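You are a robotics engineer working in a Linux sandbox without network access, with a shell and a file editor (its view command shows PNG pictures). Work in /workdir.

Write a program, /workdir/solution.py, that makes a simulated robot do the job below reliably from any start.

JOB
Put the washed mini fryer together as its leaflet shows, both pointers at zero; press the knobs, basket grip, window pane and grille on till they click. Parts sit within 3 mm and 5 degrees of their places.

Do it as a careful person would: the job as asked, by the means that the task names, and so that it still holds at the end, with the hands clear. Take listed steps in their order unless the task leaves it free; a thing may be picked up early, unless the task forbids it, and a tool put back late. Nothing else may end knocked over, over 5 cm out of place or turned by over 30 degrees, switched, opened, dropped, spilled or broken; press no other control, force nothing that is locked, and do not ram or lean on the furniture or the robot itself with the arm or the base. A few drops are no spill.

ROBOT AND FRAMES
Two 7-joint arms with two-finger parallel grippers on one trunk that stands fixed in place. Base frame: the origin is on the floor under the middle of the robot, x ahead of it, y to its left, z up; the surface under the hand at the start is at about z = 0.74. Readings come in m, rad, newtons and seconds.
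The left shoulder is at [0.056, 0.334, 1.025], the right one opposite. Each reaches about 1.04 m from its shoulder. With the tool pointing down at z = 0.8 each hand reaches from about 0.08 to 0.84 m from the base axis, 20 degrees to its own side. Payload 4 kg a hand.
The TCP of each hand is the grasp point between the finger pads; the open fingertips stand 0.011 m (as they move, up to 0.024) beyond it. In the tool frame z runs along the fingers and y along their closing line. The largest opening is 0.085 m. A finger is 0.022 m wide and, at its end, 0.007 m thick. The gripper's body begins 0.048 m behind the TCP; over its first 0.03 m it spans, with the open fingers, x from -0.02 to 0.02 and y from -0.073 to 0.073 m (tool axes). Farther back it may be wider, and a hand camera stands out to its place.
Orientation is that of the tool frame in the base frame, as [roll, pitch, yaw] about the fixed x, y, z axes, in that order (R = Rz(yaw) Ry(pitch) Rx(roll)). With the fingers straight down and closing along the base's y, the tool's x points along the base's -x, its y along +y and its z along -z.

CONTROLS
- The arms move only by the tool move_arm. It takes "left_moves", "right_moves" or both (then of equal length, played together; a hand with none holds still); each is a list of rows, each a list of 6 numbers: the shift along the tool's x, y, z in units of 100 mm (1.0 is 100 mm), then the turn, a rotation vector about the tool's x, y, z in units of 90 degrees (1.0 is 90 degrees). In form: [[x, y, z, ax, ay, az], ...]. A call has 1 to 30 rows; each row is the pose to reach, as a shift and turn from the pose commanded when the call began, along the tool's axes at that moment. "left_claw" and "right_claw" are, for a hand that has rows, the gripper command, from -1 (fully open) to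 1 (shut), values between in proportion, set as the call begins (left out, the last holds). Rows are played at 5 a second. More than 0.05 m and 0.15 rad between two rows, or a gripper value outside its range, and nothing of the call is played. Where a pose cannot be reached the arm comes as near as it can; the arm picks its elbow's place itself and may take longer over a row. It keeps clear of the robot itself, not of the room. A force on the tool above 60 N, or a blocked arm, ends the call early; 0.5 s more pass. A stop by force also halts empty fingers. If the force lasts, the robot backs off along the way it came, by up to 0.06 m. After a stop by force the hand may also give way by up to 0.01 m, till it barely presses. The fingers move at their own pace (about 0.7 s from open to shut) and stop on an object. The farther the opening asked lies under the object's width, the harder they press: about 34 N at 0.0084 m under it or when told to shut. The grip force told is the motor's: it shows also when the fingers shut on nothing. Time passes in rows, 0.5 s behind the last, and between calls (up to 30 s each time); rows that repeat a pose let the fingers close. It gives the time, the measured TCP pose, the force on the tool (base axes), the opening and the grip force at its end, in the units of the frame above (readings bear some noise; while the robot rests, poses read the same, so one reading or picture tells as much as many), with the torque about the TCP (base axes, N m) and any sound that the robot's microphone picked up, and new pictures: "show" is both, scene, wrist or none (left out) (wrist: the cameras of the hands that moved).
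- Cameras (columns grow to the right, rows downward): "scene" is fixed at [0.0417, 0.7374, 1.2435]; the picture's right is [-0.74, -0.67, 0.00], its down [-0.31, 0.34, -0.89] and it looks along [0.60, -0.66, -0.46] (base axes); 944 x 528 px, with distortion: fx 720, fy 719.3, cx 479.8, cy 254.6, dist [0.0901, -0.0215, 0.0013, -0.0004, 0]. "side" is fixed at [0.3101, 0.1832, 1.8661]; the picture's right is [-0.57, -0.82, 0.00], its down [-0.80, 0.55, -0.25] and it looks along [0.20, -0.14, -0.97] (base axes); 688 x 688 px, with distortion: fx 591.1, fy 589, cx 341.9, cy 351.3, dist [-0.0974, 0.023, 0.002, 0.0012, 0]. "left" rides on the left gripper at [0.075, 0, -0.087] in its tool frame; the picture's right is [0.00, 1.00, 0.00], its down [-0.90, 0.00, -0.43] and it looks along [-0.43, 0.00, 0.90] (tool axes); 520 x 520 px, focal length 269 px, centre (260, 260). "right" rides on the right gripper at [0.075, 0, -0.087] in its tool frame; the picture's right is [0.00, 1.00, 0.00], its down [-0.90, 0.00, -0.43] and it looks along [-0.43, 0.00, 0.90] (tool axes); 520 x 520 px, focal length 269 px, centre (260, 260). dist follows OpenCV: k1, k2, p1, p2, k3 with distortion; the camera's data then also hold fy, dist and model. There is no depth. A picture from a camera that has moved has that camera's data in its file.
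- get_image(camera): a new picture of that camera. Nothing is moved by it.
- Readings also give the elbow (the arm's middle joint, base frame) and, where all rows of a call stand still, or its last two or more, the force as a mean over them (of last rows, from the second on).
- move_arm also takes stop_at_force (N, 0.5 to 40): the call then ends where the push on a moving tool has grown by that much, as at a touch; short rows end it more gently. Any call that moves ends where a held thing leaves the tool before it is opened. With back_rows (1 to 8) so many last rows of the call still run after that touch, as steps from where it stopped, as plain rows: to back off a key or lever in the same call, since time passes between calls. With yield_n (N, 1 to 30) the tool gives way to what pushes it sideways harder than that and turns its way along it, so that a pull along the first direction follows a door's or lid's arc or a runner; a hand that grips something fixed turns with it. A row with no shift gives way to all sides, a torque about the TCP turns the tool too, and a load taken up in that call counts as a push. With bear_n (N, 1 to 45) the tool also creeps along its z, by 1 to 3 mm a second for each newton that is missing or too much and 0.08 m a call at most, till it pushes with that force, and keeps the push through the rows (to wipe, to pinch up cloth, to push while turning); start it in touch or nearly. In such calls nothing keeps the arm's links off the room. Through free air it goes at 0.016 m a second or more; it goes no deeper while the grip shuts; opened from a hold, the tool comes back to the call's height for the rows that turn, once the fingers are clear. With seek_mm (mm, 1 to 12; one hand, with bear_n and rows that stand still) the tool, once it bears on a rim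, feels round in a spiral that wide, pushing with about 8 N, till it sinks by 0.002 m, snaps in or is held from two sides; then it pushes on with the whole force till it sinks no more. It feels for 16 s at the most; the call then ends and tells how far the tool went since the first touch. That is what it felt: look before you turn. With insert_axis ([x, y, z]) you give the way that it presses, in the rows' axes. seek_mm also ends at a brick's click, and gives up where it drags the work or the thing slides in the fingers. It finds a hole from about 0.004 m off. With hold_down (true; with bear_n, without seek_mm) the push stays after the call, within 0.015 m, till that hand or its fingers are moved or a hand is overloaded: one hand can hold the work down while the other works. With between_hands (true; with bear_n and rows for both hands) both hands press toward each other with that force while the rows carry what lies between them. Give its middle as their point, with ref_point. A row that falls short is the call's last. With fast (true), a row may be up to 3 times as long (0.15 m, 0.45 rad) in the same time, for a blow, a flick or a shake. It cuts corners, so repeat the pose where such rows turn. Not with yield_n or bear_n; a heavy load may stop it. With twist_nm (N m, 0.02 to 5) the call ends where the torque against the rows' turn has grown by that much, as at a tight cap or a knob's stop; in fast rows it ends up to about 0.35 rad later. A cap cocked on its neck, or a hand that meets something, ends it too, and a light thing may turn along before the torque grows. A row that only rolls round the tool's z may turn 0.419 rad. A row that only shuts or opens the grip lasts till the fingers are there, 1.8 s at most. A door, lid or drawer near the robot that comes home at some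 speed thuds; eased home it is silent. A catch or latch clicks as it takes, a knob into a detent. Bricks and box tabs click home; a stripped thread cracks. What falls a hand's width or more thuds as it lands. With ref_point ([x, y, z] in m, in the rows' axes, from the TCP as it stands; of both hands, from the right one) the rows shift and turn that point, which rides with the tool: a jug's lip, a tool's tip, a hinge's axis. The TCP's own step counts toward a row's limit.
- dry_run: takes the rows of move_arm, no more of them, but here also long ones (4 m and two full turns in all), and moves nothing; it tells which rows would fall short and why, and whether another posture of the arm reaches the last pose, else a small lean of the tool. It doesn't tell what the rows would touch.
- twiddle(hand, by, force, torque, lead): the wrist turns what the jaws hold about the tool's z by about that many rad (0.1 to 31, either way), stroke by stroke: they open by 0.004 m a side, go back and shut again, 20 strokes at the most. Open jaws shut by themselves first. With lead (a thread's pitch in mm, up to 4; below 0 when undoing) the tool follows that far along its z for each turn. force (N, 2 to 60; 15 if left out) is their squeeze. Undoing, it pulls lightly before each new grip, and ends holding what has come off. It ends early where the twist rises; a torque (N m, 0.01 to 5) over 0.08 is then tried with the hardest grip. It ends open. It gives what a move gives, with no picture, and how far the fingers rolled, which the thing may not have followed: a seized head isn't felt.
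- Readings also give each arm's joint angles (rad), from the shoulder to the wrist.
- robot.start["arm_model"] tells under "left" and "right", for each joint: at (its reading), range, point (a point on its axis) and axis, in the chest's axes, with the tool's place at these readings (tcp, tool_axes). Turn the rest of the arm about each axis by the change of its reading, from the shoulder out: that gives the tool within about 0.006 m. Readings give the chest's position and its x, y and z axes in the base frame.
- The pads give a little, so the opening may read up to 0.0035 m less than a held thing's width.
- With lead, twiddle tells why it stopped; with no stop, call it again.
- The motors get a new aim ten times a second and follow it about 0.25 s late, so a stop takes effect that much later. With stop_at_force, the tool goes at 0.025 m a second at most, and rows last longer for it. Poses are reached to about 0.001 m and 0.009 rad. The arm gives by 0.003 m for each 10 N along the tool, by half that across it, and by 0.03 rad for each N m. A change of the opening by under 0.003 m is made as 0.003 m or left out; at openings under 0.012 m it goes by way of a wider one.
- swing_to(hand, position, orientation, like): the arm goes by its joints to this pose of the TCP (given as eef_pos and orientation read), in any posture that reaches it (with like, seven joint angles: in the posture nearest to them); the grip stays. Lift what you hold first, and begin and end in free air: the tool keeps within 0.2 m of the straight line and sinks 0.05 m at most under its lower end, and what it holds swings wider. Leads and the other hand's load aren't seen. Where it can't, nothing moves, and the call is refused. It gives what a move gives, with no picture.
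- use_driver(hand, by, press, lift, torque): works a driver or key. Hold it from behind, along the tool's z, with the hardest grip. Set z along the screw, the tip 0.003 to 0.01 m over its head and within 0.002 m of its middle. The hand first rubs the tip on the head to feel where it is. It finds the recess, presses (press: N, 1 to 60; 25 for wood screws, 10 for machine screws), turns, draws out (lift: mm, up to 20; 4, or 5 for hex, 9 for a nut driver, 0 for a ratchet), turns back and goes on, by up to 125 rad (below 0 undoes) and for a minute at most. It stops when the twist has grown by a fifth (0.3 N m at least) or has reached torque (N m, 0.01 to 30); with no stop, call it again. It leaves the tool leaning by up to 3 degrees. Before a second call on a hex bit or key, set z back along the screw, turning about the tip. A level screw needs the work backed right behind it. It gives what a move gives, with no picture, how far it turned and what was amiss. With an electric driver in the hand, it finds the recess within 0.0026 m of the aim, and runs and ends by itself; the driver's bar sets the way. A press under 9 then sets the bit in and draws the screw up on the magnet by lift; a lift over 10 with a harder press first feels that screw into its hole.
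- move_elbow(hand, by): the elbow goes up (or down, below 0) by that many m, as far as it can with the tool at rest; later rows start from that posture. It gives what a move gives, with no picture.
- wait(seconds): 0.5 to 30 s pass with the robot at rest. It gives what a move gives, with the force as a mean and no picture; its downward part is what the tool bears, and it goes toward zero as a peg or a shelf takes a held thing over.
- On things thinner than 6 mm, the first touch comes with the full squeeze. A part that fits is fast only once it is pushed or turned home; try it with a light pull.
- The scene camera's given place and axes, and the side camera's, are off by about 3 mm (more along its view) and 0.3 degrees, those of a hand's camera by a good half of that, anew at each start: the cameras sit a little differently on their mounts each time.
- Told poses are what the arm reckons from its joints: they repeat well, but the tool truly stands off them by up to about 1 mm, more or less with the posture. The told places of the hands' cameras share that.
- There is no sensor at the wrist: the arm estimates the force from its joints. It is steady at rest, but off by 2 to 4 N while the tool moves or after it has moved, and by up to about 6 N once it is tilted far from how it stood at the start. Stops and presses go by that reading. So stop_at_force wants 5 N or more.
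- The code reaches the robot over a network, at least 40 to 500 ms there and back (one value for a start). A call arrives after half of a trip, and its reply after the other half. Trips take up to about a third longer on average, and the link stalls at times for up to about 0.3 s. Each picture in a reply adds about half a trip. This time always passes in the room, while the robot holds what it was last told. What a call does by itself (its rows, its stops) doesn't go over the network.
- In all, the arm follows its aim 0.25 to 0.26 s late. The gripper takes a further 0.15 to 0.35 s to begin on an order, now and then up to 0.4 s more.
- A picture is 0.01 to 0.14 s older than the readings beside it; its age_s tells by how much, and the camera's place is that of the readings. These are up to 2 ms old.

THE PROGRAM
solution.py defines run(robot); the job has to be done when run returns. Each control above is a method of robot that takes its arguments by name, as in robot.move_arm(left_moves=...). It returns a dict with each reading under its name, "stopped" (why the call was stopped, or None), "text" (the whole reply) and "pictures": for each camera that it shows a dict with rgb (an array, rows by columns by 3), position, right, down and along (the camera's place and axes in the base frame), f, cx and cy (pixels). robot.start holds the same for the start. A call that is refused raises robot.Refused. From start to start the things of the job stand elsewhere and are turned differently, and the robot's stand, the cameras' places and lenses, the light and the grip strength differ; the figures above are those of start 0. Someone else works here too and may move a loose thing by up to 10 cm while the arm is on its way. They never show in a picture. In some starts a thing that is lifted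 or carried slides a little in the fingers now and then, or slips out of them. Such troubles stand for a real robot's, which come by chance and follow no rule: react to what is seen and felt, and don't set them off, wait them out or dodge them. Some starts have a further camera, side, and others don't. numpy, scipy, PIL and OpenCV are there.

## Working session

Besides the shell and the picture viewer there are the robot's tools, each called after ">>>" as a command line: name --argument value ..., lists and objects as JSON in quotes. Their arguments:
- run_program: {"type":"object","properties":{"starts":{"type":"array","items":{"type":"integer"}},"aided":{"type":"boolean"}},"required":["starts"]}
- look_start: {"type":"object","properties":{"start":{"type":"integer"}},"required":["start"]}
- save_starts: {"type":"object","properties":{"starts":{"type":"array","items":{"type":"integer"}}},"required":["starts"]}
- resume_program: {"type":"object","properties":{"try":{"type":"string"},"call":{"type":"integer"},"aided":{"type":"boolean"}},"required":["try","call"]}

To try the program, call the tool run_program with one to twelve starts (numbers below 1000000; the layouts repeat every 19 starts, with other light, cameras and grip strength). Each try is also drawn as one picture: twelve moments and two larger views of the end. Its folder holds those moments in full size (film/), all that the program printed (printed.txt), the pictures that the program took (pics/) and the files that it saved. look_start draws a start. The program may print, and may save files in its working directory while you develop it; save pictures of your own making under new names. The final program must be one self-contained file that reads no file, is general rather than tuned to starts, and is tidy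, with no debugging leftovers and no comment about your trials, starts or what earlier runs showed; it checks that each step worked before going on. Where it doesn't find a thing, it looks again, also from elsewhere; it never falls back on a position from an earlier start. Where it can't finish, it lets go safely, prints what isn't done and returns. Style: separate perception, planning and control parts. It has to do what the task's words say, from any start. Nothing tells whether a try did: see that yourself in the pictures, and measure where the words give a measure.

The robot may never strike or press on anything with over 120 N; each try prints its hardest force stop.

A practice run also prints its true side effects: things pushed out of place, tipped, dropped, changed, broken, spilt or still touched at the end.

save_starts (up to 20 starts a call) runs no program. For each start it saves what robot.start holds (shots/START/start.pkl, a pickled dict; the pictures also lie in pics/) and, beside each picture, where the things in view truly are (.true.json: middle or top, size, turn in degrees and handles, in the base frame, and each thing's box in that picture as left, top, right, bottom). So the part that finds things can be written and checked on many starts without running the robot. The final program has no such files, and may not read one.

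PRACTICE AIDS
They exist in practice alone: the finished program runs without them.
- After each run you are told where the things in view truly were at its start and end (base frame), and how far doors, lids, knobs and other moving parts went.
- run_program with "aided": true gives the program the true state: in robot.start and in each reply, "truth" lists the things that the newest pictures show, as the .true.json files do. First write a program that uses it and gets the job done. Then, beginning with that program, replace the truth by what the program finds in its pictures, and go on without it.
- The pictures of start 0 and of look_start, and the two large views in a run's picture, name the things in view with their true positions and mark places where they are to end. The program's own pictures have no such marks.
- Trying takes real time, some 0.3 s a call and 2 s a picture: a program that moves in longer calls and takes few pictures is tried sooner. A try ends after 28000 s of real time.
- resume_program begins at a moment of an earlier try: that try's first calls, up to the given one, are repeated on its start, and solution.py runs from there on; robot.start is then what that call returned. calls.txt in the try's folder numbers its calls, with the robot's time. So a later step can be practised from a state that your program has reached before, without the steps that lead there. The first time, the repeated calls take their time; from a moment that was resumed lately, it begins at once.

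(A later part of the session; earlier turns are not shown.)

```bash
cd /workdir; cat src/30_planning.py
```

```text
# ======================================================================================
# Planning
# ======================================================================================

BACK_WALL, SIDE_WALL = 0.985, -0.53
TOPPLES = 72                            # let go at a smaller tilt than this, a flat part falls onto its underside
FOOD_SIDE, FOOD_HEIGHT = 0.44, 0.04     # trays stand on the table beyond this y


class Arm:
    """What one arm can reach with its elbow up."""
    UPPER, FORE, WRIST, STRETCH = 0.4208, 0.3143, 0.3095, 0.722

    def __init__(self, hand, start):
        self.side = 1 if hand == 'left' else -1
        self.shoulder = np.array(start['chest position']) + (0.056, 0.334 * self.side, 0)
        self.limits = np.array(start['arm_model'][hand]['range'])
        self.home = frame((0.43, 0.35 * self.side, 1.04), tool_axes(180))

    def to_wrist(self, tool):
        return tool[:3, 3] - self.WRIST * tool[:3, 2] - self.shoulder

    def elbow(self, tool):
        span = self.to_wrist(tool)
        length = min(np.linalg.norm(span), self.UPPER + self.FORE - 0.002)
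        out = span / np.linalg.norm(span)
        over = UP - out * out[2]
        along = (self.UPPER ** 2 - self.FORE ** 2 + length ** 2) / (2 * length)
        return self.shoulder + out * along + over / np.linalg.norm(over) * np.sqrt(self.UPPER ** 2 - along ** 2)

    def joints(self, tool):
        upper = (self.elbow(tool) - self.shoulder) / self.UPPER
        fore = self.to_wrist(tool) - upper * self.UPPER
        fore /= np.linalg.norm(fore)
        hinge = np.cross(upper, fore) / np.linalg.norm(np.cross(upper, fore))
        first, second = (np.column_stack([np.cross(hinge, link), hinge, link]) for link in (upper, fore))
        q1, q2, q3 = Rotation.from_matrix(first).as_euler('ZYZ')
        q5, q6, q7 = Rotation.from_matrix(second.T @ tool[:3, :3] @ turn(UP * 180)).as_euler('ZYZ')
        return np.array([-q1, q2, q3, np.arccos(upper @ fore), q5, q6, q7]) * np.tile((self.side, 1), 4)[:7]

    def reaches(self, tool):
        if not 0.3 < np.linalg.norm(self.to_wrist(tool)) <= self.STRETCH or tool[1, 3] * self.side < -0.2:
            return False
        joints = self.joints(tool)
        margin = np.array([0.05, 0.05, 0.05, 0.05, 0.9, 0.08, 0.35])
        return bool(joints[5] > 0.3 and np.all(joints > self.limits[:, 0] + margin)
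                    and np.all(joints < self.limits[:, 1] - margin))

    def drawn_in(self, tool):
        """The level shift that brings a pose within reach."""
        span = self.to_wrist(tool)
        out = np.linalg.norm(span[:2])
        allowed = np.sqrt(max(self.STRETCH ** 2 - span[2] ** 2, 0.04))
        return np.append(span[:2] * min(allowed / out - 1, 0), 0)

    def unwound(self, tool):
        """The tool's spin, counted so that it doesn't pass the stop of the last joint."""
        span = self.to_wrist(tool)
        bearing = np.degrees(np.arctan2(span[1], span[0]))
        return bearing + (spin_and_lean(tool)[0] - bearing) % 360


class Room:
    """The table, the walls and the blocks of some parts, as things to keep clear of."""

    def __init__(self, parts):
        self.parts = [part for part in parts if part.pose is not None]

    def clearance(self, points, table=True):
        x, y, z = points.T
        return min(BACK_WALL - x.max(), y.min() - SIDE_WALL, z.min() - TABLE if table else 1,
                   np.maximum(FOOD_SIDE - y, z - TABLE - FOOD_HEIGHT).min(),
                   *(part.distances(points).min() for part in self.parts))

    def lift_needed(self, points, margin):
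        """How far the points have to be raised to pass over everything."""
        floor = np.where(points[:, 1] > FOOD_SIDE - margin, TABLE + FOOD_HEIGHT, TABLE + 0.01)
        for part in self.parts:
            heading = level(0, 0, 0, yaw_of(part.pose))
            blocks = carry(inverse(heading) @ part.pose, part.kind.corners).reshape(-1, 8, 3)
            least, most = blocks.min(axis=1), blocks.max(axis=1)
            local = carry(inverse(heading), points)[:, None]
            over = np.all(((local > least - margin) & (local < most + margin))[..., :2], axis=2)
            floor = np.maximum(floor, (over * most[:, 2]).max(axis=1))
        return max((floor + margin - points[:, 2]).max(), 0.0)


def plan_route(room, carriers, start, goal, points, via=(), margin=0.02, lowest=0.0):
    """Poses from `start` to `goal` that keep `points`, given in the tool's frame, above everything.

    `carriers` lists the arms that come along, each with its tool's pose in the leading tool's frame.
    """
    arm = carriers[0][0]
    stations = np.array([[*pose[:3, 3], arm.unwound(pose), *spin_and_lean(pose)[1]] for pose in (start, *via, goal)])
    ends, line = stations[[0, -1]], stations[:1]
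    for first, second in zip(stations, stations[1:]):
        steps = 1 + int(max(np.linalg.norm((second - first)[:2]) / 0.015, np.linalg.norm((second - first)[3:]) / 6))
        line = np.vstack([line, np.linspace(first, second, steps + 1)[1:]])
    count = len(line)
    line[:, 2] = max(ends[:, 2].min(), lowest)
    poses = [frame(row[:3], tool_axes(row[3], row[4:])) for row in line]
    for _ in range(3):
        for pose in poses:
            for carrier, offset in carriers:
                pose[:3, 3] += carrier.drawn_in(pose @ offset)
            placed = carry(pose, points)
            pose[:2, 3] += min(BACK_WALL - placed[:, 0].max(), 0), max(SIDE_WALL - placed[:, 1].min(), 0)
        heights = np.array([pose[2, 3] + room.lift_needed(carry(pose, points), margin) for pose in poses])
        heights[[0, -1]] = np.maximum(heights[[0, -1]], ends[:, 2])
        steps = np.maximum(abs(np.arange(count)[:, None] - np.arange(count)) - 1, 0)
        for pose, height in zip(poses, (heights - 0.02 * steps).max(axis=1)):
            pose[2, 3] = height
    return poses + [goal]


def plan_approach(part, goal):
    """Poses by which a part from the table comes to a goal over the fryer from the side, not across the pan."""
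    aside = 0.12 + np.ptp(carry(goal, part.kind.corners)[:, 1]) / 2
    offset = part.pose[1, 3] - goal[1, 3]
    return [frame((0, np.sign(offset) * aside, 0)) @ goal] if abs(offset) > aside and not part.on_fryer else []


def close_up(part):
    """The point to look at and the distance for a close picture of the part."""
    size = np.ptp(part.kind.corners, axis=0)
    return part.middle + UP * 0.3 * size[2], max(0.19, 1.35 * size[:2].max())


def plan_view(room, arms, target, distance, avoid=()):
    """A hand and a pose from which its camera looks down on `target`, as steeply as it can."""
    sight = CAMERA_AXES @ (0, -0.37, 1) / np.hypot(0.37, 1)
    points = hand_points(WIDEST)
    options = []
    for hand, spin, slope in product(HANDS, (180, 225, 135, 270, 90), (0, 8, 16, 24, 32, 40, 50)):
        out = (target - arms[hand].shoulder)[:2]
        axes = tool_axes(spin, out / np.linalg.norm(out) * slope)
        tool = frame(target - axes @ (sight * distance + CAMERA_PLACE), axes)
        options.append((slope + abs(spin - 180) / 10 + 20 * np.linalg.norm(out), hand, tool))
    for _, hand, tool in sorted(options, key=lambda option: option[0]):
        fresh = all(apart(tool, earlier)[1] > 40 for earlier in avoid)
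        if fresh and arms[hand].reaches(tool) and room.clearance(carry(tool, points)) > 0.02:
            return hand, tool
    return None


@dataclass
class Hold:
    """A part, the hands that take it, their poses in its frame and the pose that it is to get."""
    part: Part
    hands: tuple
    grasp: Grasp
    tools: tuple
    goal: np.ndarray
    origin: np.ndarray = None
    lifted: bool = False

    def at(self, pose):
        return {hand: pose @ tool for hand, tool in zip(self.hands, self.tools)}

    def above(self, height):
        """The hands' poses over the part, on the steepest way along which the fingers slide onto it."""
        across = (self.part.pose @ self.tools[0])[:3, 1]
        return self.at(frame(unit(UP - across * across[2]) * height) @ self.part.pose)


def grasp_works(parts, arms, hold, pose, opening, rise, floor=TABLE + 0.0005):
    """Whether the hands can come straight down from `rise` to the part at `pose`."""
    others = [part for part in parts if part is not hold.part]
    at_seat = np.linalg.norm((pose - hold.part.seat)[:3, 3]) < 0.01
    around_body = Room(others)
    around_fingers = Room([part for part in others if not (at_seat and part.fitted)])
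    for hand, tool in hold.at(pose).items():
        if not (arms[hand].reaches(tool) and arms[hand].reaches(raised(tool, rise))):
            return False
        shut = carry(tool, finger_points(hold.grasp.width))
        if (shut[:, 2].min() < floor
                or around_fingers.clearance(carry(tool, finger_points(opening)), table=False) < 0.001
                or around_body.clearance(carry(tool, body_points(opening))) < 0.005):
            return False
    return True


def plan_hold(parts, arms, part, pose, goals, seating, grasps=None):
    """The cheapest way to take the part at `pose` and bring it to one of `goals`, or None."""
    options = []
    for grasp, goal in product(grasps or part.kind.grasps, goals):
        if grasp.seats or not seating:
            turning = abs(wrapped(yaw_of(goal) - yaw_of(pose)))
            for hands in ([HANDS, HANDS[::-1]] if len(grasp.tools) == 2 else [(hand,) for hand in HANDS]):
                hold = Hold(part, hands, grasp, grasp.tools, goal)
                tool = pose @ grasp.tools[0]
                crossing = -100 * sum(arms[hand].side * at[1, 3] for hand, at in hold.at(pose).items())
                facing = 3 * (tool[1, 0] < -0.5) + 8 * (tool[0, 0] < -0.7)
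                options.append((grasp.cost + turning / 10 + crossing + facing, hold))
    rise = part.kind.entry * MM + 0.015 if seating else 0.03
    for _, hold in sorted(options, key=lambda option: option[0]):
        crossed = len(hold.hands) == 2 and any(
            tools['left'][1, 3] < tools['right'][1, 3] + 0.09 or tools['left'][0, 0] < 0
            for tools in (hold.at(pose), hold.at(hold.goal)))
        if (not crossed and grasp_works(parts, arms, hold, pose, hold.grasp.opening, 0.04)
                and grasp_works(parts, arms, hold, hold.goal, hold.grasp.width + 0.008, rise, TABLE - 0.004)):
            return hold
    return None


def bare_spots(parts, part, outline):
    """Poses on the bare table around the fryer where this outline has room, the nearest to the part first."""
    room = Room([other for other in parts if other is not part])
    spots = [level(x, y, TABLE) for x in np.arange(0.34, 0.75, 0.04) for y in np.arange(-0.38, 0.35, 0.04)]
    spots.sort(key=lambda spot: np.linalg.norm((spot[:2, 3] - part.middle[:2])) + abs(spot[0, 3] - 0.52))
    margins = np.array([room.clearance(carry(spot, outline * (1, 1, 0) + UP * 0.003), table=False) for spot in spots])
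    return [spot for spot, margin in zip(spots, margins) if margin >= min(0.045, margins.max() - 0.01) > 0]


def plan_regrasp(parts, arms, part):
    """A hold that takes the part to a bare spot from where it can be taken to its seat, or None."""
    yaws = np.arange(0, 360, part.kind.period)
    for spot in bare_spots(parts, part, part.kind.underside)[:20]:
        if plan_hold(parts, arms, part, spot, part.seats(), seating=True):
            hold = plan_hold(parts, arms, part, part.pose, [spot @ level(0, 0, 0, yaw) for yaw in yaws], seating=False)
            if hold:
                return hold
    return None


def free_grasps(part):
    """Grasps for a part that lies anyhow: along any of its pinching lines that is fairly level, rolled about it."""
    lowest = part.corners[:, 2].min()
    floor = lowest + 0.002 if lowest > TABLE + 0.006 else TABLE + 0.0012
    for (place, direction, width), side, roll in product(part.kind.jaws, (1, -1), range(-50, 51, 10)):
        across, gap = side * part.pose[:3, :3] @ direction, width * MM
        if abs(across[2]) < 0.7:
            along = turn(across * roll) @ unit(across * across[2] - UP)
            tool = frame(carry(part.pose, np.array(place) * MM) + along * (0.006 - finger_reach(gap)),
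                         np.column_stack([np.cross(across, along), across, along]))
            lift = max(floor - carry(tool, finger_points(gap))[:, 2].min(), 0)
            tool = raised(tool, lift)
            if lift < 0.013 and part.distances(carry(tool, body_points(gap))).min() > 0.003:
                cost = 0.2 * abs(roll) + 20 * abs(across[2])
                yield Grasp((inverse(part.pose) @ tool,), gap, min(gap + 0.018, WIDEST), cost, False)


def plan_turn(parts, arms, part):
    """A hold that lays the part on a bare spot as nearly upright as the wrist allows, or None."""
    leans = np.array([(roll, slant) for roll in range(-80, 81, 5) for slant in range(-55, 56, 5)
                      if np.hypot(roll / 80, slant / 55) <= 1])
    attitudes = np.array([DOWN @ turn((slant, roll, 0)) for roll, slant in leans])
    options = {}
    for grasp, hand in product(free_grasps(part), HANDS):
        hold = Hold(part, (hand,), grasp, grasp.tools, None)
        if grasp_works(parts, arms, hold, part.pose, grasp.opening, 0.04):
            held = inverse(grasp.tools[0])
            upright = attitudes[:, 2] @ held[:3, 2]
            tilts = np.degrees(np.arccos(np.clip(abs(upright) if part.kind.two_faced else upright, -1, 1)))
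            bottoms, hand_bottoms = ((attitudes[:, 2] @ points.T).min(axis=1) for points in (
                carry(held, part.kind.corners), np.vstack([finger_points(grasp.opening), body_points(grasp.opening) + UP * 0.006])))
            drops = np.maximum(bottoms - hand_bottoms + 0.001, 0)
            costs = tilts + grasp.cost + 0.25 * np.hypot(*leans.T) + 2000 * drops - 30 * arms[hand].side * part.middle[1]
            for most in (80, 70, 60, 45, 30):
                best = np.argmin(costs + 1000 * (np.hypot(*leans.T) > most))
                if drops[best] < 0.012:
                    options[id(grasp), hand, best] = costs[best], hold, attitudes[best] @ held[:3, :3], drops[best]
    spots = bare_spots(parts, part, grid((60, 60), (60, 60), (0, 1)))
    room = Room([other for other in parts if other is not part])
    for _, hold, rotation, drop in sorted(options.values(), key=lambda option: option[0])[:60]:
        arm, start = arms[hold.hands[0]], part.pose @ hold.tools[0]
        lying = raised(part.kind.resting(Rotation.from_matrix(rotation).as_rotvec(degrees=True)), drop)
        for spot in spots[:24:3]:
            goals = [spot @ level(0, 0, 0, yaw) @ lying for yaw in range(0, 360, 30)]
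            for hold.goal in sorted(goals, key=lambda goal: abs(arm.unwound(goal @ hold.tools[0]) - arm.unwound(start))):
                if (grasp_works(parts, arms, hold, hold.goal, hold.grasp.opening, 0.04)
                        and room.clearance(carry(hold.goal, part.kind.corners), table=False) > 0.01
                        and passable(arm, start, hold.goal @ hold.tools[0])):
                    return hold
    return None


def plan_righting(parts, arms, part):
    """A hold that turns the part toward upright or first takes it to where there is room for that, or None."""
    def gains(hold):
        return hold and (part.kind.height > 0.015 or part.kind.two_faced or tilt_of(hold.goal) < TOPPLES)

    hold = plan_turn(parts, arms, part)
    if gains(hold) or hold is None:
        return hold
    grasps = [grasp for grasp in free_grasps(part) if grasp.cost < 7]
    lying = level(0, 0, 0, -yaw_of(part.pose)) @ frame(-np.append(part.middle[:2], part.corners[:, 2].min())) @ part.pose
    for spot, yaw in product(bare_spots(parts, part, grid((60, 60), (60, 60), (0, 1)))[::4], range(0, 180, 30)):
        staged = replace(part, pose=spot @ level(0, 0, 0, yaw) @ lying)
        if gains(plan_turn([other for other in parts if other is not part], arms, staged)):
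            if move := plan_hold(parts, arms, part, part.pose, part.alike(staged.pose), False, grasps):
                return move
    return hold


def passable(arm, start, goal):
    """Whether the wrist can turn from one pose to the other on the way that a route takes."""
    route = plan_route(Room([]), [(arm, np.eye(4))], raised(start, 0.04), raised(goal, 0.04), np.zeros((1, 3)))
    return all(arm.reaches(tool) for tool in route[::2])


def roomiest(parts, part, pose):
    """The pose on the table near this one at which the part has the most room."""
    room = Room([other for other in parts if other is not part])
    poses = [frame(shift) @ pose for shift in grid((40, 20), (40, 20), (0, 1))]
    return max(poses, key=lambda other: min(room.clearance(carry(other, part.kind.underside + UP * 0.005), table=False), 0.05)
               - 0.05 * apart(other, pose)[0])


def plan_rake(parts, arms, part):
    """Hand, opening and the two ends of a stroke that draws a flat part nearer with the fingertips."""
    room = Room([other for other in parts if other is not part])
    outline = carry(part.pose, part.kind.underside)
    middle = outline.mean(axis=0)
    facing = wrapped(yaw_of(part.pose), 90)
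    options = []
    for hand, share, slope, sideways, gap, stroke in product(
            HANDS, (1.0, 0.6, 0.0), range(10, 56, 5), (0, -10, 10, -20, 20), (0.04, 0.01), (0.09, 0.05)):
        heading = turn(UP * facing * share)
        tip = middle + heading[:, 0] * (((outline - middle) @ heading[:, 0]).max() + 0.012)
        axes = tool_axes(180 + facing * share, heading[:2, :2] @ (slope, sideways))
        tool = frame(tip - axes[:, 2] * finger_reach(gap), axes)
        tool = raised(tool, part.pose[2, 3] + 0.002 - carry(tool, finger_points(gap))[:, 2].min())
        cost = (slope + 2 * abs(sideways) + 20 * (1 - share) - 400 * gap - 300 * stroke
                - 100 * arms[hand].side * middle[1])
        options.append((cost, hand, gap, tool, -heading[:, 0] * (stroke + 0.012)))
    for _, hand, gap, tool, pull in sorted(options, key=lambda option: option[0]):
        shifts = [frame(pull * share) for share in (0, 0.25, 0.5, 0.75, 1)]
        if (arms[hand].reaches(raised(tool, 0.03)) and all(arms[hand].reaches(shift @ tool) for shift in shifts)
                and all(room.clearance(carry(shift @ tool, hand_points(gap)), table=False) > 0.006 for shift in shifts)
                and all(room.clearance(carry(shift, outline + UP * 0.003), table=False) > 0.004 for shift in shifts[2:])):
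            return hand, gap, tool, shifts[-1] @ tool
    return None


def plan_drag(parts, arms, part):
    """Hand, pose and pull with which the shut fingertips, pressed on a part, draw it to where it is easier to take."""
    room = Room([other for other in parts if other is not part])
    tall = Room([other for other in room.parts if other.corners[:, 2].max() > TABLE + 0.03])
    outline = carry(part.pose, part.kind.underside) * (1, 1, 0) + UP * (part.corners[:, 2].min() + 0.003)
    least = min(room.clearance(outline, table=False), 0.005) - 0.001

    def ease(pull):
        place = (part.middle + pull)[:2]
        remote = np.linalg.norm(place - np.clip(place, (0.4, -0.38), (0.7, 0.32)))
        return min(tall.clearance(outline + pull + UP * 0.03, table=False), 0.08) - 0.7 * remote

    pulls = [turn(UP * heading)[:, 0] * stroke for heading, stroke in product(range(0, 360, 20), (0.1, 0.05))]
    pulls = [pull for pull in pulls if ease(pull) > ease(0 * pull) + 0.01
             and all(room.clearance(outline + pull * share, table=False) > least for share in (0.1, 0.25, 0.5, 0.75, 1))]
    leans = [np.zeros(2)] + [turn(UP * way)[:2, 0] * slope for slope in range(10, 56, 10) for way in range(0, 360, 30)]
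    points = hand_points(0)
    for pull in sorted(pulls, key=ease, reverse=True):
        along = part.pose[:3, 1 if part.kind.period == 180 else 0] * (1, 1, 0)
        tip = part.middle + along * (along @ unit(pull)) * 0.3 * np.ptp(part.corners @ along)
        for lean, hand, spin in product(leans, sorted(HANDS, key=lambda hand: -arms[hand].side * tip[1]), (180, 135, 225, 90, 270)):
            axes = tool_axes(spin, lean)
            tool = frame(tip - axes[:, 2] * finger_reach(0), axes)
            tool = raised(tool, part.corners[:, 2].min() + 0.002 - carry(tool, points)[:, 2].min())
            if (lean @ pull[:2] <= 0 and arms[hand].reaches(raised(tool, 0.04)) and arms[hand].reaches(tool)
                    and arms[hand].reaches(frame(pull) @ tool) and carry(tool, body_points(0))[:, 2].min() > TABLE + 0.01
                    and all(room.clearance(carry(tool, points) + pull * share, table=False) > 0.004 for share in (0, 0.5, 1))):
                return hand, tool, pull
    return None


def plan_press(parts, arms, part):
    """Hand, opening and pose with which the fingertips rest on top of the part."""
    *top, gap = np.array(part.kind.press) * MM
    room = Room([other for other in parts if other is not part])
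    for slope, hand, spin in product((0, 5, 10, 15, 20, 25), HANDS[::-1], ACROSS_X if gap else (180, 270, 90)):
        out = (part.pose[:3, 3] - arms[hand].shoulder)[:2]
        axes = tool_axes(yaw_of(part.pose) + spin, out / np.linalg.norm(out) * slope)
        tool = frame(carry(part.pose, top) - axes[:, 2] * finger_reach(gap), axes)
        tips = carry(tool, finger_points(gap))
        touching = tips[tips[:, 2] < tips[:, 2].min() + 0.001].mean(axis=0)
        tool[:3, 3] += carry(part.pose, top) - touching if not gap else UP * (carry(part.pose, top) - touching)
        if arms[hand].reaches(raised(tool, 0.02)) and room.clearance(carry(tool, body_points(gap))) > 0.005:
            return hand, gap, tool
    return None
```

```bash
cd /workdir; head -c 29000 src/50_job.py
```

```text
# ======================================================================================
# The job: getting about and looking
# ======================================================================================

CRUISE = 0.97           # an empty hand crosses the table at least this high
OVERVIEW = 0.38
SURVEY = ((0.52, 0.25), (0.76, 0.26), (0.66, -0.05), (0.78, -0.33), (0.54, -0.32), (0.42, -0.05))


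class Scout:
    """Moves the empty hands about and keeps track of where the things are."""

    def __init__(self, robot):
        self.driver = Driver(robot)
        self.arms = {hand: Arm(hand, robot.start) for hand in HANDS}
        self.mounts = {}
        self.parts = fryer_parts()
        self.things = self.parts + [Part('leaflet', 'leaflet')]

    def travel(self, hand, goal, gap=WIDEST, alone=True):
        if alone:
            self.park(HANDS[hand == 'left'])
        arm, start = self.arms[hand], self.driver.aims[hand]
        far = np.linalg.norm((goal - start)[:2, 3]) > 0.15
        points = hand_points(max(gap, self.driver.gap(hand)))
        route = plan_route(Room(self.things), [(arm, np.eye(4))], start, goal, points, lowest=CRUISE if far else 0.0)
        # The elbow swings out as the hand spins; beside the wall it is brought back up now and then.
        spin = abs(arm.unwound(goal) - arm.unwound(start)) if arm.elbow(goal)[1] < SIDE_WALL + 0.25 else 0
        for leg in np.array_split(route, 1 + int(spin / 50)):
            if not self.driver.move({hand: leg}, gap=gap):
                raise Setback(f'the {hand} arm was stopped on its way')
            if self.driver.elbow(hand)[1] < min(SIDE_WALL + 0.13, arm.elbow(leg[-1])[1] - 0.03):
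                self.driver.call('move_elbow', hand=hand, by=0.05)

    def park(self, hand):
        arm = self.arms[hand]
        if apart(self.driver.aims[hand], arm.home)[0] > 0.02:
            self.travel(hand, arm.home, alone=False)
        if np.linalg.norm(self.driver.elbow(hand) - arm.elbow(arm.home)) > 0.09:
            self.driver.swing(hand, arm.home, arm.joints(arm.home))

    def rise(self, hands, height):
        paths = {}
        for hand in hands:
            top = raised(self.driver.aims[hand], height)
            paths[hand] = [frame(self.arms[hand].drawn_in(top)) @ top]
        self.driver.move(paths)

    def prepare(self):
        """Bring the arms into their working posture and find out how the cameras sit on the hands."""
        for hand, arm in self.arms.items():
            self.driver.swing(hand, arm.home, arm.joints(arm.home))
        for hand, arm in self.arms.items():
            for spin in (0, 40, -40):
                if hand not in self.mounts:
                    self.driver.move({hand: [arm.home @ level(0, 0, 0, spin)]}, gap=WIDEST)
                    mount = calibrate_mount(self.driver.photograph(hand))
                    self.mounts.update({} if mount is None else {hand: mount})

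    def look(self, hand):
        picture = Picture(self.driver.photograph(hand), self.mounts.get(hand, TOLD_MOUNT), self.driver.gap(hand))
        self.driver.aims[hand] = picture.tool
        return picture

    def look_at(self, target, distance, earlier=()):
        """A list with one picture of the target from a new side, or with none if there is no such view."""
        view = plan_view(Room(self.things), self.arms, np.array(target), distance, [picture.tool for picture in earlier])
        if view is None:
            return []
        self.travel(*view)
        return [self.look(view[0])]

    def look_twice(self, target, distance):
        first = self.look_at(target, distance)
        return first + self.look_at(target, distance * 1.05, first)

    def survey(self):
        """Look over the whole table for the things, and again from other sides for those not found."""
        earlier = {spot: [] for spot in SURVEY}
        for _ in range(2):
            missing = [thing for kind in SHAPES for thing in self.things if thing.kind_name == kind and thing.pose is None]
            if missing:
                earlier = {spot: self.look_at((*spot, TABLE), OVERVIEW, earlier[spot]) for spot in SURVEY}
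                for thing in missing:
                    sightings = search(thing, sum(earlier.values(), []), self.things, BENCH, [thing.kind.resting()], on_table(thing))
                    thing.pose = sightings[0].pose if sightings else None

    def inspect(self, part):
        """Measure a part from close by; whether it was where it was thought to be."""
        target, distance = close_up(part)
        pictures, found = [], None
        for zoom in (1.0, 1.2):
            pictures += self.look_at(target, zoom * distance, pictures)
            found = pictures and measure(part, pictures, self.things)
            if found:
                part.pose, changed = found
                if not changed:
                    break
        if found and part.on_fryer:
            self.check_host(part, pictures[-1])
        return bool(found)

    def guesses_nearby(self, part):
        if part.last is not None:
            pictures = self.look_twice((*part.last[:2], TABLE + 0.03), OVERVIEW)
            yield from guess_poses(part, pictures, self.things, around(part.last, TILE))

    def guesses_anywhere(self, part):
        pictures = [picture for spot in SURVEY for picture in self.look_twice((*spot, TABLE), OVERVIEW)]
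        yield from search(part, pictures, self.things, BENCH, rests_of(part.kind, 90), on_table(part), 0.2)

    def find(self, part):
        """Look farther and farther afield for a lost part and check the likely places from close by."""
        checked, sightings = [], []

        def is_new(guess):
            return all(np.linalg.norm(carry(guess.pose, part.kind.middle) - place) > 0.025 for place in checked)

        for guesses in (self.guesses_nearby, self.guesses_anywhere):
            for guess in islice(filter(is_new, guesses(part)), 5):
                part.pose = guess.pose
                checked.append(part.middle)
                sightings += how_it_lies(part, self.look_twice(*close_up(part)), self.things)
                if sightings and sightings[-1].support > SHAPES[part.kind_name].sure + 0.05:
                    return sightings[-1].pose
        return max(sightings, key=lambda sighting: sighting.support).pose if sightings else None

    def locate(self, part):
        if part.pose is None or not self.inspect(part):
            part.lose()
            part.pose = self.find(part)
        if part.pose is None:
            raise NotFound(f'the {part.name} is not to be seen')
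        part.settle()

    def check_host(self, part, picture):
        """Measure what the part is fitted to once more, in the picture that shows the part."""
        host = part.host
        if share_in_view(host, picture, self.things) > GLIMPSE:
            sighting = follow(host, [picture], self.things, host.pose, (1.5, 1.5, 0.3, 0.1, 0.1, 0.7))
            if sighting.support > 0.55:
                host.pose = sighting.pose
            elif sighting.support < 0.4:
                raise Setback(f'the {host.name} is not where it was')

    def locate_fryer(self):
        """Measure the fryer by the uppermost of its big parts; the others go along with that."""
        fitted = [part for part in self.parts if part.fitted]
        anchor = [part for part in fitted if part.kind_name in ('housing', 'pan', 'cover')][-1]
        before, loose = anchor.pose, [thing for thing in self.things if not thing.fitted]
        if not self.inspect_alone(anchor):
            pictures = self.look_at(before[:3, 3], OVERVIEW)
            found = search(anchor, pictures, loose, around(before[:3, 3], TILE), [anchor.kind.resting()], [before[2, 3] - TABLE])
            if not found:
                raise Setback('the fryer is not to be seen')
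            anchor.pose = anchor.turned_like(found[0].pose, before)
        for part in fitted:
            if part is not anchor:
                part.pose = anchor.pose @ inverse(before) @ part.pose

    def inspect_alone(self, part):
        pictures = self.look_at(carry(part.pose, UP * part.kind.height), 0.28)
        sighting = pictures and confirm(part, pictures, self.things, follow(part, pictures, self.things, part.pose), 0.08)
        if sighting:
            part.pose = sighting.pose
        return bool(sighting)


# ======================================================================================
# The job: handling
# ======================================================================================

TRIES = 16
CLICK_FORCE = 30.0
# Where the pan is tried in turn if it catches on the housing's rim:
NUDGES = ((0, 0), (0, -2.5), (0, 2.5), (2.5, 0), (-2.5, 0), (2, -2), (-2, 2), (2, 2), (-2, -2))


class Assembly(Scout):
    hold = None

    def lower(self, goals):
        """Go down slowly; how far above the goal a touch has ended it."""
        for _ in range(3):
            before = min(self.driver.pose(hand)[2, 3] for hand in goals)
            if self.driver.move({hand: [goal] for hand, goal in goals.items()}, step=0.004, touch=7):
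                return 0.0
            if self.hold:
                self.check_grip()
            short = max(self.driver.pose(hand)[2, 3] - goal[2, 3] for hand, goal in goals.items())
            if short < 0.005 or before - min(self.driver.pose(hand)[2, 3] for hand in goals) < 0.001:
                break
        return short

    def shift(self, tools):
        if not self.driver.move({hand: [tool] for hand, tool in tools.items()}):
            raise Setback('a hand was stopped')

    def take(self, hold):
        part = hold.part
        tips = carry(part.pose @ hold.tools[0], finger_points(hold.grasp.opening))[:, 2].min()
        hover = part.corners[:, 2].max() - tips + 0.03
        for hand, tool in hold.above(hover).items():
            elbow_room = frame((0, 0.05 * self.arms[hand].side * (len(hold.hands) - 1), 0))
            self.travel(hand, elbow_room @ tool, hold.grasp.opening, alone=len(hold.hands) == 1)
        if len(hold.hands) == 2:
            self.shift(hold.above(hover))
        for _ in range(3):
            views = [[self.look(hand)] for hand in hold.hands]
            sightings = [confirm(part, view, self.things, follow(part, view, self.things, part.pose), 0.1 + 0.1 * part.upset)
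                         for view in views]
            if not all(sightings):
                raise Setback(f'the {part.name} has moved')
            distance, angle = apart(part.pose, sightings[0].pose)
            part.pose = between(sightings[0].pose, sightings[-1].pose, 0.5)
            if distance < 0.003 and angle < 3:
                break
            self.shift(hold.above(hover))
        self.shift(hold.above(hover - 0.02))
        if self.lower(hold.above(0)) > (0.002 if hold.grasp.seats else 0.003):
            raise Setback(f'the fingers met something above the {part.name}')
        self.driver.grip(hold.hands, 0)
        self.hold, hold.origin = hold, part.pose
        self.check_grip()

    def check_grip(self):
        hold = self.hold
        hold.part.pose = self.driver.pose(hold.hands[0]) @ inverse(hold.tools[0])
        if any(abs(self.driver.gap(hand) - hold.grasp.width) > 0.004 for hand in hold.hands):
            raise Setback(f'the {hold.part.name} is not in the fingers')

    def check_hold(self):
        """Look whether the part has slid in the fingers; the picture is returned."""
        hold = self.hold
        self.check_grip()
        picture = self.look(hold.hands[0])
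        hold.part.pose = picture.tool @ inverse(hold.tools[0])
        if len(hold.hands) == 1:
            sighting = gauge(hold.part, picture)
            distance, angle = apart(sighting.pose, hold.part.pose)
            if sighting.support < 0.3:
                raise Setback(f'the {hold.part.name} sits askew in the fingers')
            if sighting.support > 0.55 and (distance > 0.002 or angle > 2):
                hold.part.pose, hold.tools = sighting.pose, (inverse(sighting.pose) @ picture.tool,)
        return picture

    def convey(self, pose, via=(), sag=0.0):
        """Carry the held part to this pose."""
        hold = self.hold
        hold.lifted = True
        self.rise(hold.hands, 0.025)
        self.check_grip()
        into_tool = inverse(hold.tools[0])
        carriers = [(self.arms[hand], into_tool @ tool) for hand, tool in zip(hold.hands, hold.tools)]
        points = np.vstack([carry(into_tool, np.vstack([hold.part.kind.corners, hold.part.kind.underside - UP * sag]))]
                           + [carry(offset, hand_points(hold.grasp.width)) for _, offset in carriers])
        room = Room([thing for thing in self.things if thing is not hold.part])
        route = plan_route(room, carriers, self.driver.aims[hold.hands[0]], pose @ hold.tools[0], points,
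                           [station @ hold.tools[0] for station in via])
        arrived = self.driver.move({hand: [tool @ offset for tool in route]
                                    for hand, (_, offset) in zip(hold.hands, carriers)}, step=0.03)
        self.check_grip()
        if not arrived:
            raise Setback(f'the {hold.part.name} was stopped on its way')

    def release(self):
        hold, self.hold = self.hold, None
        spare = max(0.006, 0.4 * (hold.grasp.opening - hold.grasp.width))
        self.driver.grip(hold.hands, hold.grasp.width + spare)
        if hold.part.upset:
            self.driver.move({hand: [self.driver.aims[hand] @ frame((0, 0, -0.06))] for hand in hold.hands})
        self.rise(hold.hands, 0.055)

    def set_down(self, pose):
        hold = self.hold
        part = hold.part
        if part.kind.sag and len(hold.hands) == 1:
            pose = self.lay_down(roomiest(self.things, part, pose))
        else:
            self.convey(raised(pose, 0.03))
            self.lower(hold.at(raised(pose, -0.002)))
        self.check_grip()
        self.release()
        part.pose = pose
        if part.upset:
            part.lose()

    def lay_down(self, pose):
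        """Set down a part that hangs from one hand: onto its far edge, then drawing the near one down and back."""
        hold = self.hold
        sag = hold.part.kind.sag * MM
        back = unit(((pose @ hold.tools[0])[:3, 3] - carry(pose, hold.part.kind.middle)) * (1, 1, 0))
        pose = frame(-0.02 * back) @ pose
        self.convey(raised(pose, 0.03 + sag), sag=sag)
        height = self.lower(hold.at(pose))
        pose = frame(0.9 * height * back) @ pose
        self.driver.move({hand: [tool] for hand, tool in hold.at(raised(pose, 0.003)).items()}, step=0.008)
        return pose

    def is_down(self, seat):
        self.check_grip()
        return self.hold.part.pose[2, 3] - seat[2, 3] <= self.hold.part.kind.slack * MM

    def insert(self):
        hold = self.hold
        part, hand = hold.part, hold.hands[0]
        entry = part.kind.entry * MM
        aside = level(*np.array(part.kind.peek) * MM, entry + 0.012)
        self.convey(hold.goal @ aside, plan_approach(part, hold.goal @ aside))
        self.driver.snapped = False
        for nudge in NUDGES if len(hold.hands) == 2 else NUDGES[:1] * 3:
            picture = self.check_hold()
            picture.mask(part.pose, part.kind.corners.reshape(-1, 8, 3))
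            self.check_host(part, picture)
            seat = frame(np.append(nudge, 0) * MM) @ part.nearest_seat()
            self.driver.move({hand: [hold.at(raised(seat, entry + height))[hand] for height in (0.012, 0.004)] for hand in hold.hands})
            self.lower(hold.at(raised(seat, -0.003)))
            if len(hold.hands) == 1 and not self.is_down(seat):
                self.check_hold()
                for seek in (None, 3):
                    if not self.is_down(seat):
                        self.driver.bear(hand, 8, seek=seek)
            if self.is_down(seat):
                break
            self.shift(hold.at(raised(seat, entry + 0.016)))
            self.shift(hold.at(seat @ aside))
        else:
            raise Setback(f'the {part.name} does not go in')
        if part.kind.press:
            self.push_home(part, hand)
        self.release()
        part.pose = seat

    def push_home(self, part, hand):
        if not self.driver.snapped:
            for force in (0.75 * CLICK_FORCE, CLICK_FORCE):
                if not self.driver.snapped:
                    self.driver.bear(hand, force)
            self.driver.bear(hand, 5)
        part.clicked = self.driver.snapped

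    def press(self, part):
        """Press a part that lies on its seat with the fingertips."""
        plan = plan_press(self.things, self.arms, part)
        if plan is None:
            raise Setback(f'the {part.name} cannot be pressed')
        hand, gap, tool = plan
        self.travel(hand, raised(tool, 0.02), gap)
        self.driver.snapped = False
        self.lower({hand: raised(tool, -0.003)})
        self.push_home(part, hand)
        self.rise([hand], 0.04)

    def rake(self, part):
        plan = plan_rake(self.things, self.arms, part)
        if plan is None:
            raise Setback(f'the {part.name} is out of reach')
        hand, gap, start, end = plan
        self.travel(hand, raised(start, 0.03), gap)
        if self.lower({hand: start}) < 0.003:
            self.driver.move({hand: [end, between(end, start, 0.1)]}, step=0.012)
            part.pose = frame(0.85 * (end - start)[:3, 3]) @ part.pose
        self.rise([hand], 0.04)

    def drag(self, part):
        plan = plan_drag(self.things, self.arms, part)
        if plan is None:
            raise NotFound(f'there is no way to the {part.name}')
        hand, tool, pull = plan
        self.travel(hand, raised(tool, np.ptp(part.corners[:, 2]) + 0.02), 0)
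        self.lower({hand: tool})
        self.driver.bear(hand, 6, pull=pull)
        self.rise([hand], 0.04)
        part.pose = frame(pull) @ part.pose

    def bring(self, part):
        """Take the part to its seat or, if no grasp allows that, to a better place."""
        plan = self.things, self.arms, part
        part.clicked = False
        if not part.upset and (hold := plan_hold(*plan, part.pose, part.seats(), seating=True)):
            self.take(hold)
            self.insert()
        elif hold := plan_regrasp(*plan) or plan_righting(*plan):
            self.take(hold)
            self.set_down(hold.goal)
        elif part.upset or not plan_rake(*plan):
            self.drag(part)
        else:
            self.rake(part)

    def put_back(self):
        """Lay what is still in the fingers back where it was taken from."""
        hold = self.hold
        kept = {hand: tool for hand, tool in zip(hold.hands, hold.tools) if self.driver.gap(hand) > 0.002}
        if not hold.lifted:
            self.release()
        elif not kept:
            self.hold = None
        else:
            lost = [hand for hand in hold.hands if hand not in kept]
            hold.hands, hold.tools = zip(*kept.items())
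            hold.grasp = replace(hold.grasp, width=self.driver.gap(hold.hands[0]))
            for hand in lost:
                self.rise([hand], 0.03)
                self.park(hand)
            self.set_down(hold.origin)

    def recover(self, part):
        """Put down what is still held, lift the hands clear and make sure of the fryer."""
        for _ in range(4):
            try:
                if self.hold:
                    self.put_back()
                if not part.fitted:
                    part.lose()
                for hand in HANDS:
                    if self.driver.pose(hand)[2, 3] < CRUISE:
                        self.rise([hand], 0.04)
                if self.parts[0].pose is not None:
                    self.locate_fryer()
                return
            except Setback as setback:
                print(setback)

    def get_ready(self, housing):
        self.prepare()
        self.survey()
        self.locate(housing)
        for part in self.parts:
            if part.pose is None:
                part.pose = self.find(part)
        return True

    def is_seated(self, part):
        distance, angle = apart(part.nearest_seat(), part.pose)
        return distance < 0.015 if part.clicked else distance < 0.003 and angle < 4

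    def fit(self, part):
        """Take the next step with a part; whether it is now fitted."""
        self.locate(part)
        if not self.is_seated(part):
            self.bring(part)
        elif part.kind.press and not part.clicked:
            self.press(part)
        else:
            part.pose, part.fitted = part.turned_like(part.pose, part.seat), True
        return part.fitted

    def trim(self, grip):
        """Slide the basket back by its grip if the later steps have shifted it; whether it was in its place."""
        self.locate_fryer()
        if not self.inspect(grip):
            raise NotFound(f'the {grip.name} is not to be seen')
        wanted = grip.host.seat @ frame(np.array(grip.place) * MM)
        error = (inverse(wanted) @ grip.pose)[0, 3]
        if abs(error) < 0.0018:
            return True
        grip.host.pose = grip.pose @ frame(-np.array(grip.place) * MM)
        hold = plan_hold(self.things, self.arms, grip, grip.pose, [grip.pose], seating=True)
        if hold is None:
            raise NotFound(f'there is no way to the {grip.name}')
        self.take(hold)
        self.shift(hold.at(frame(-error * wanted[:3, 0]) @ grip.pose))
        self.check_grip()
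        self.release()
        return False

    def park_hands(self, _):
        for hand in HANDS:
            self.park(hand)
        return True

    def persist(self, step, part):
        """Repeat a step until it tells that it is done; whether it did."""
        tries = 0
        while tries < TRIES:
            try:
                if step(part):
                    return True
                tries += 1
            except Setback as setback:
                print(f'{setback}; trying again')
                tries += setback.weight
                self.recover(part)
        return False

    def run(self):
        housing, *loose = self.parts
        grip = next(part for part in loose if part.kind_name == 'grip')
        done = (self.persist(self.get_ready, housing) and all(self.persist(self.fit, part) for part in loose)
                and self.persist(self.trim, grip))
        self.persist(self.park_hands, housing)
        undone = [f'fitting the {part.name}' for part in loose if not part.fitted] or ["checking the basket's place"]
        print('The fryer is put together.' if done else 'Not done: ' + ', '.join(undone))


def run(robot):
    Assembly(robot).run()
```

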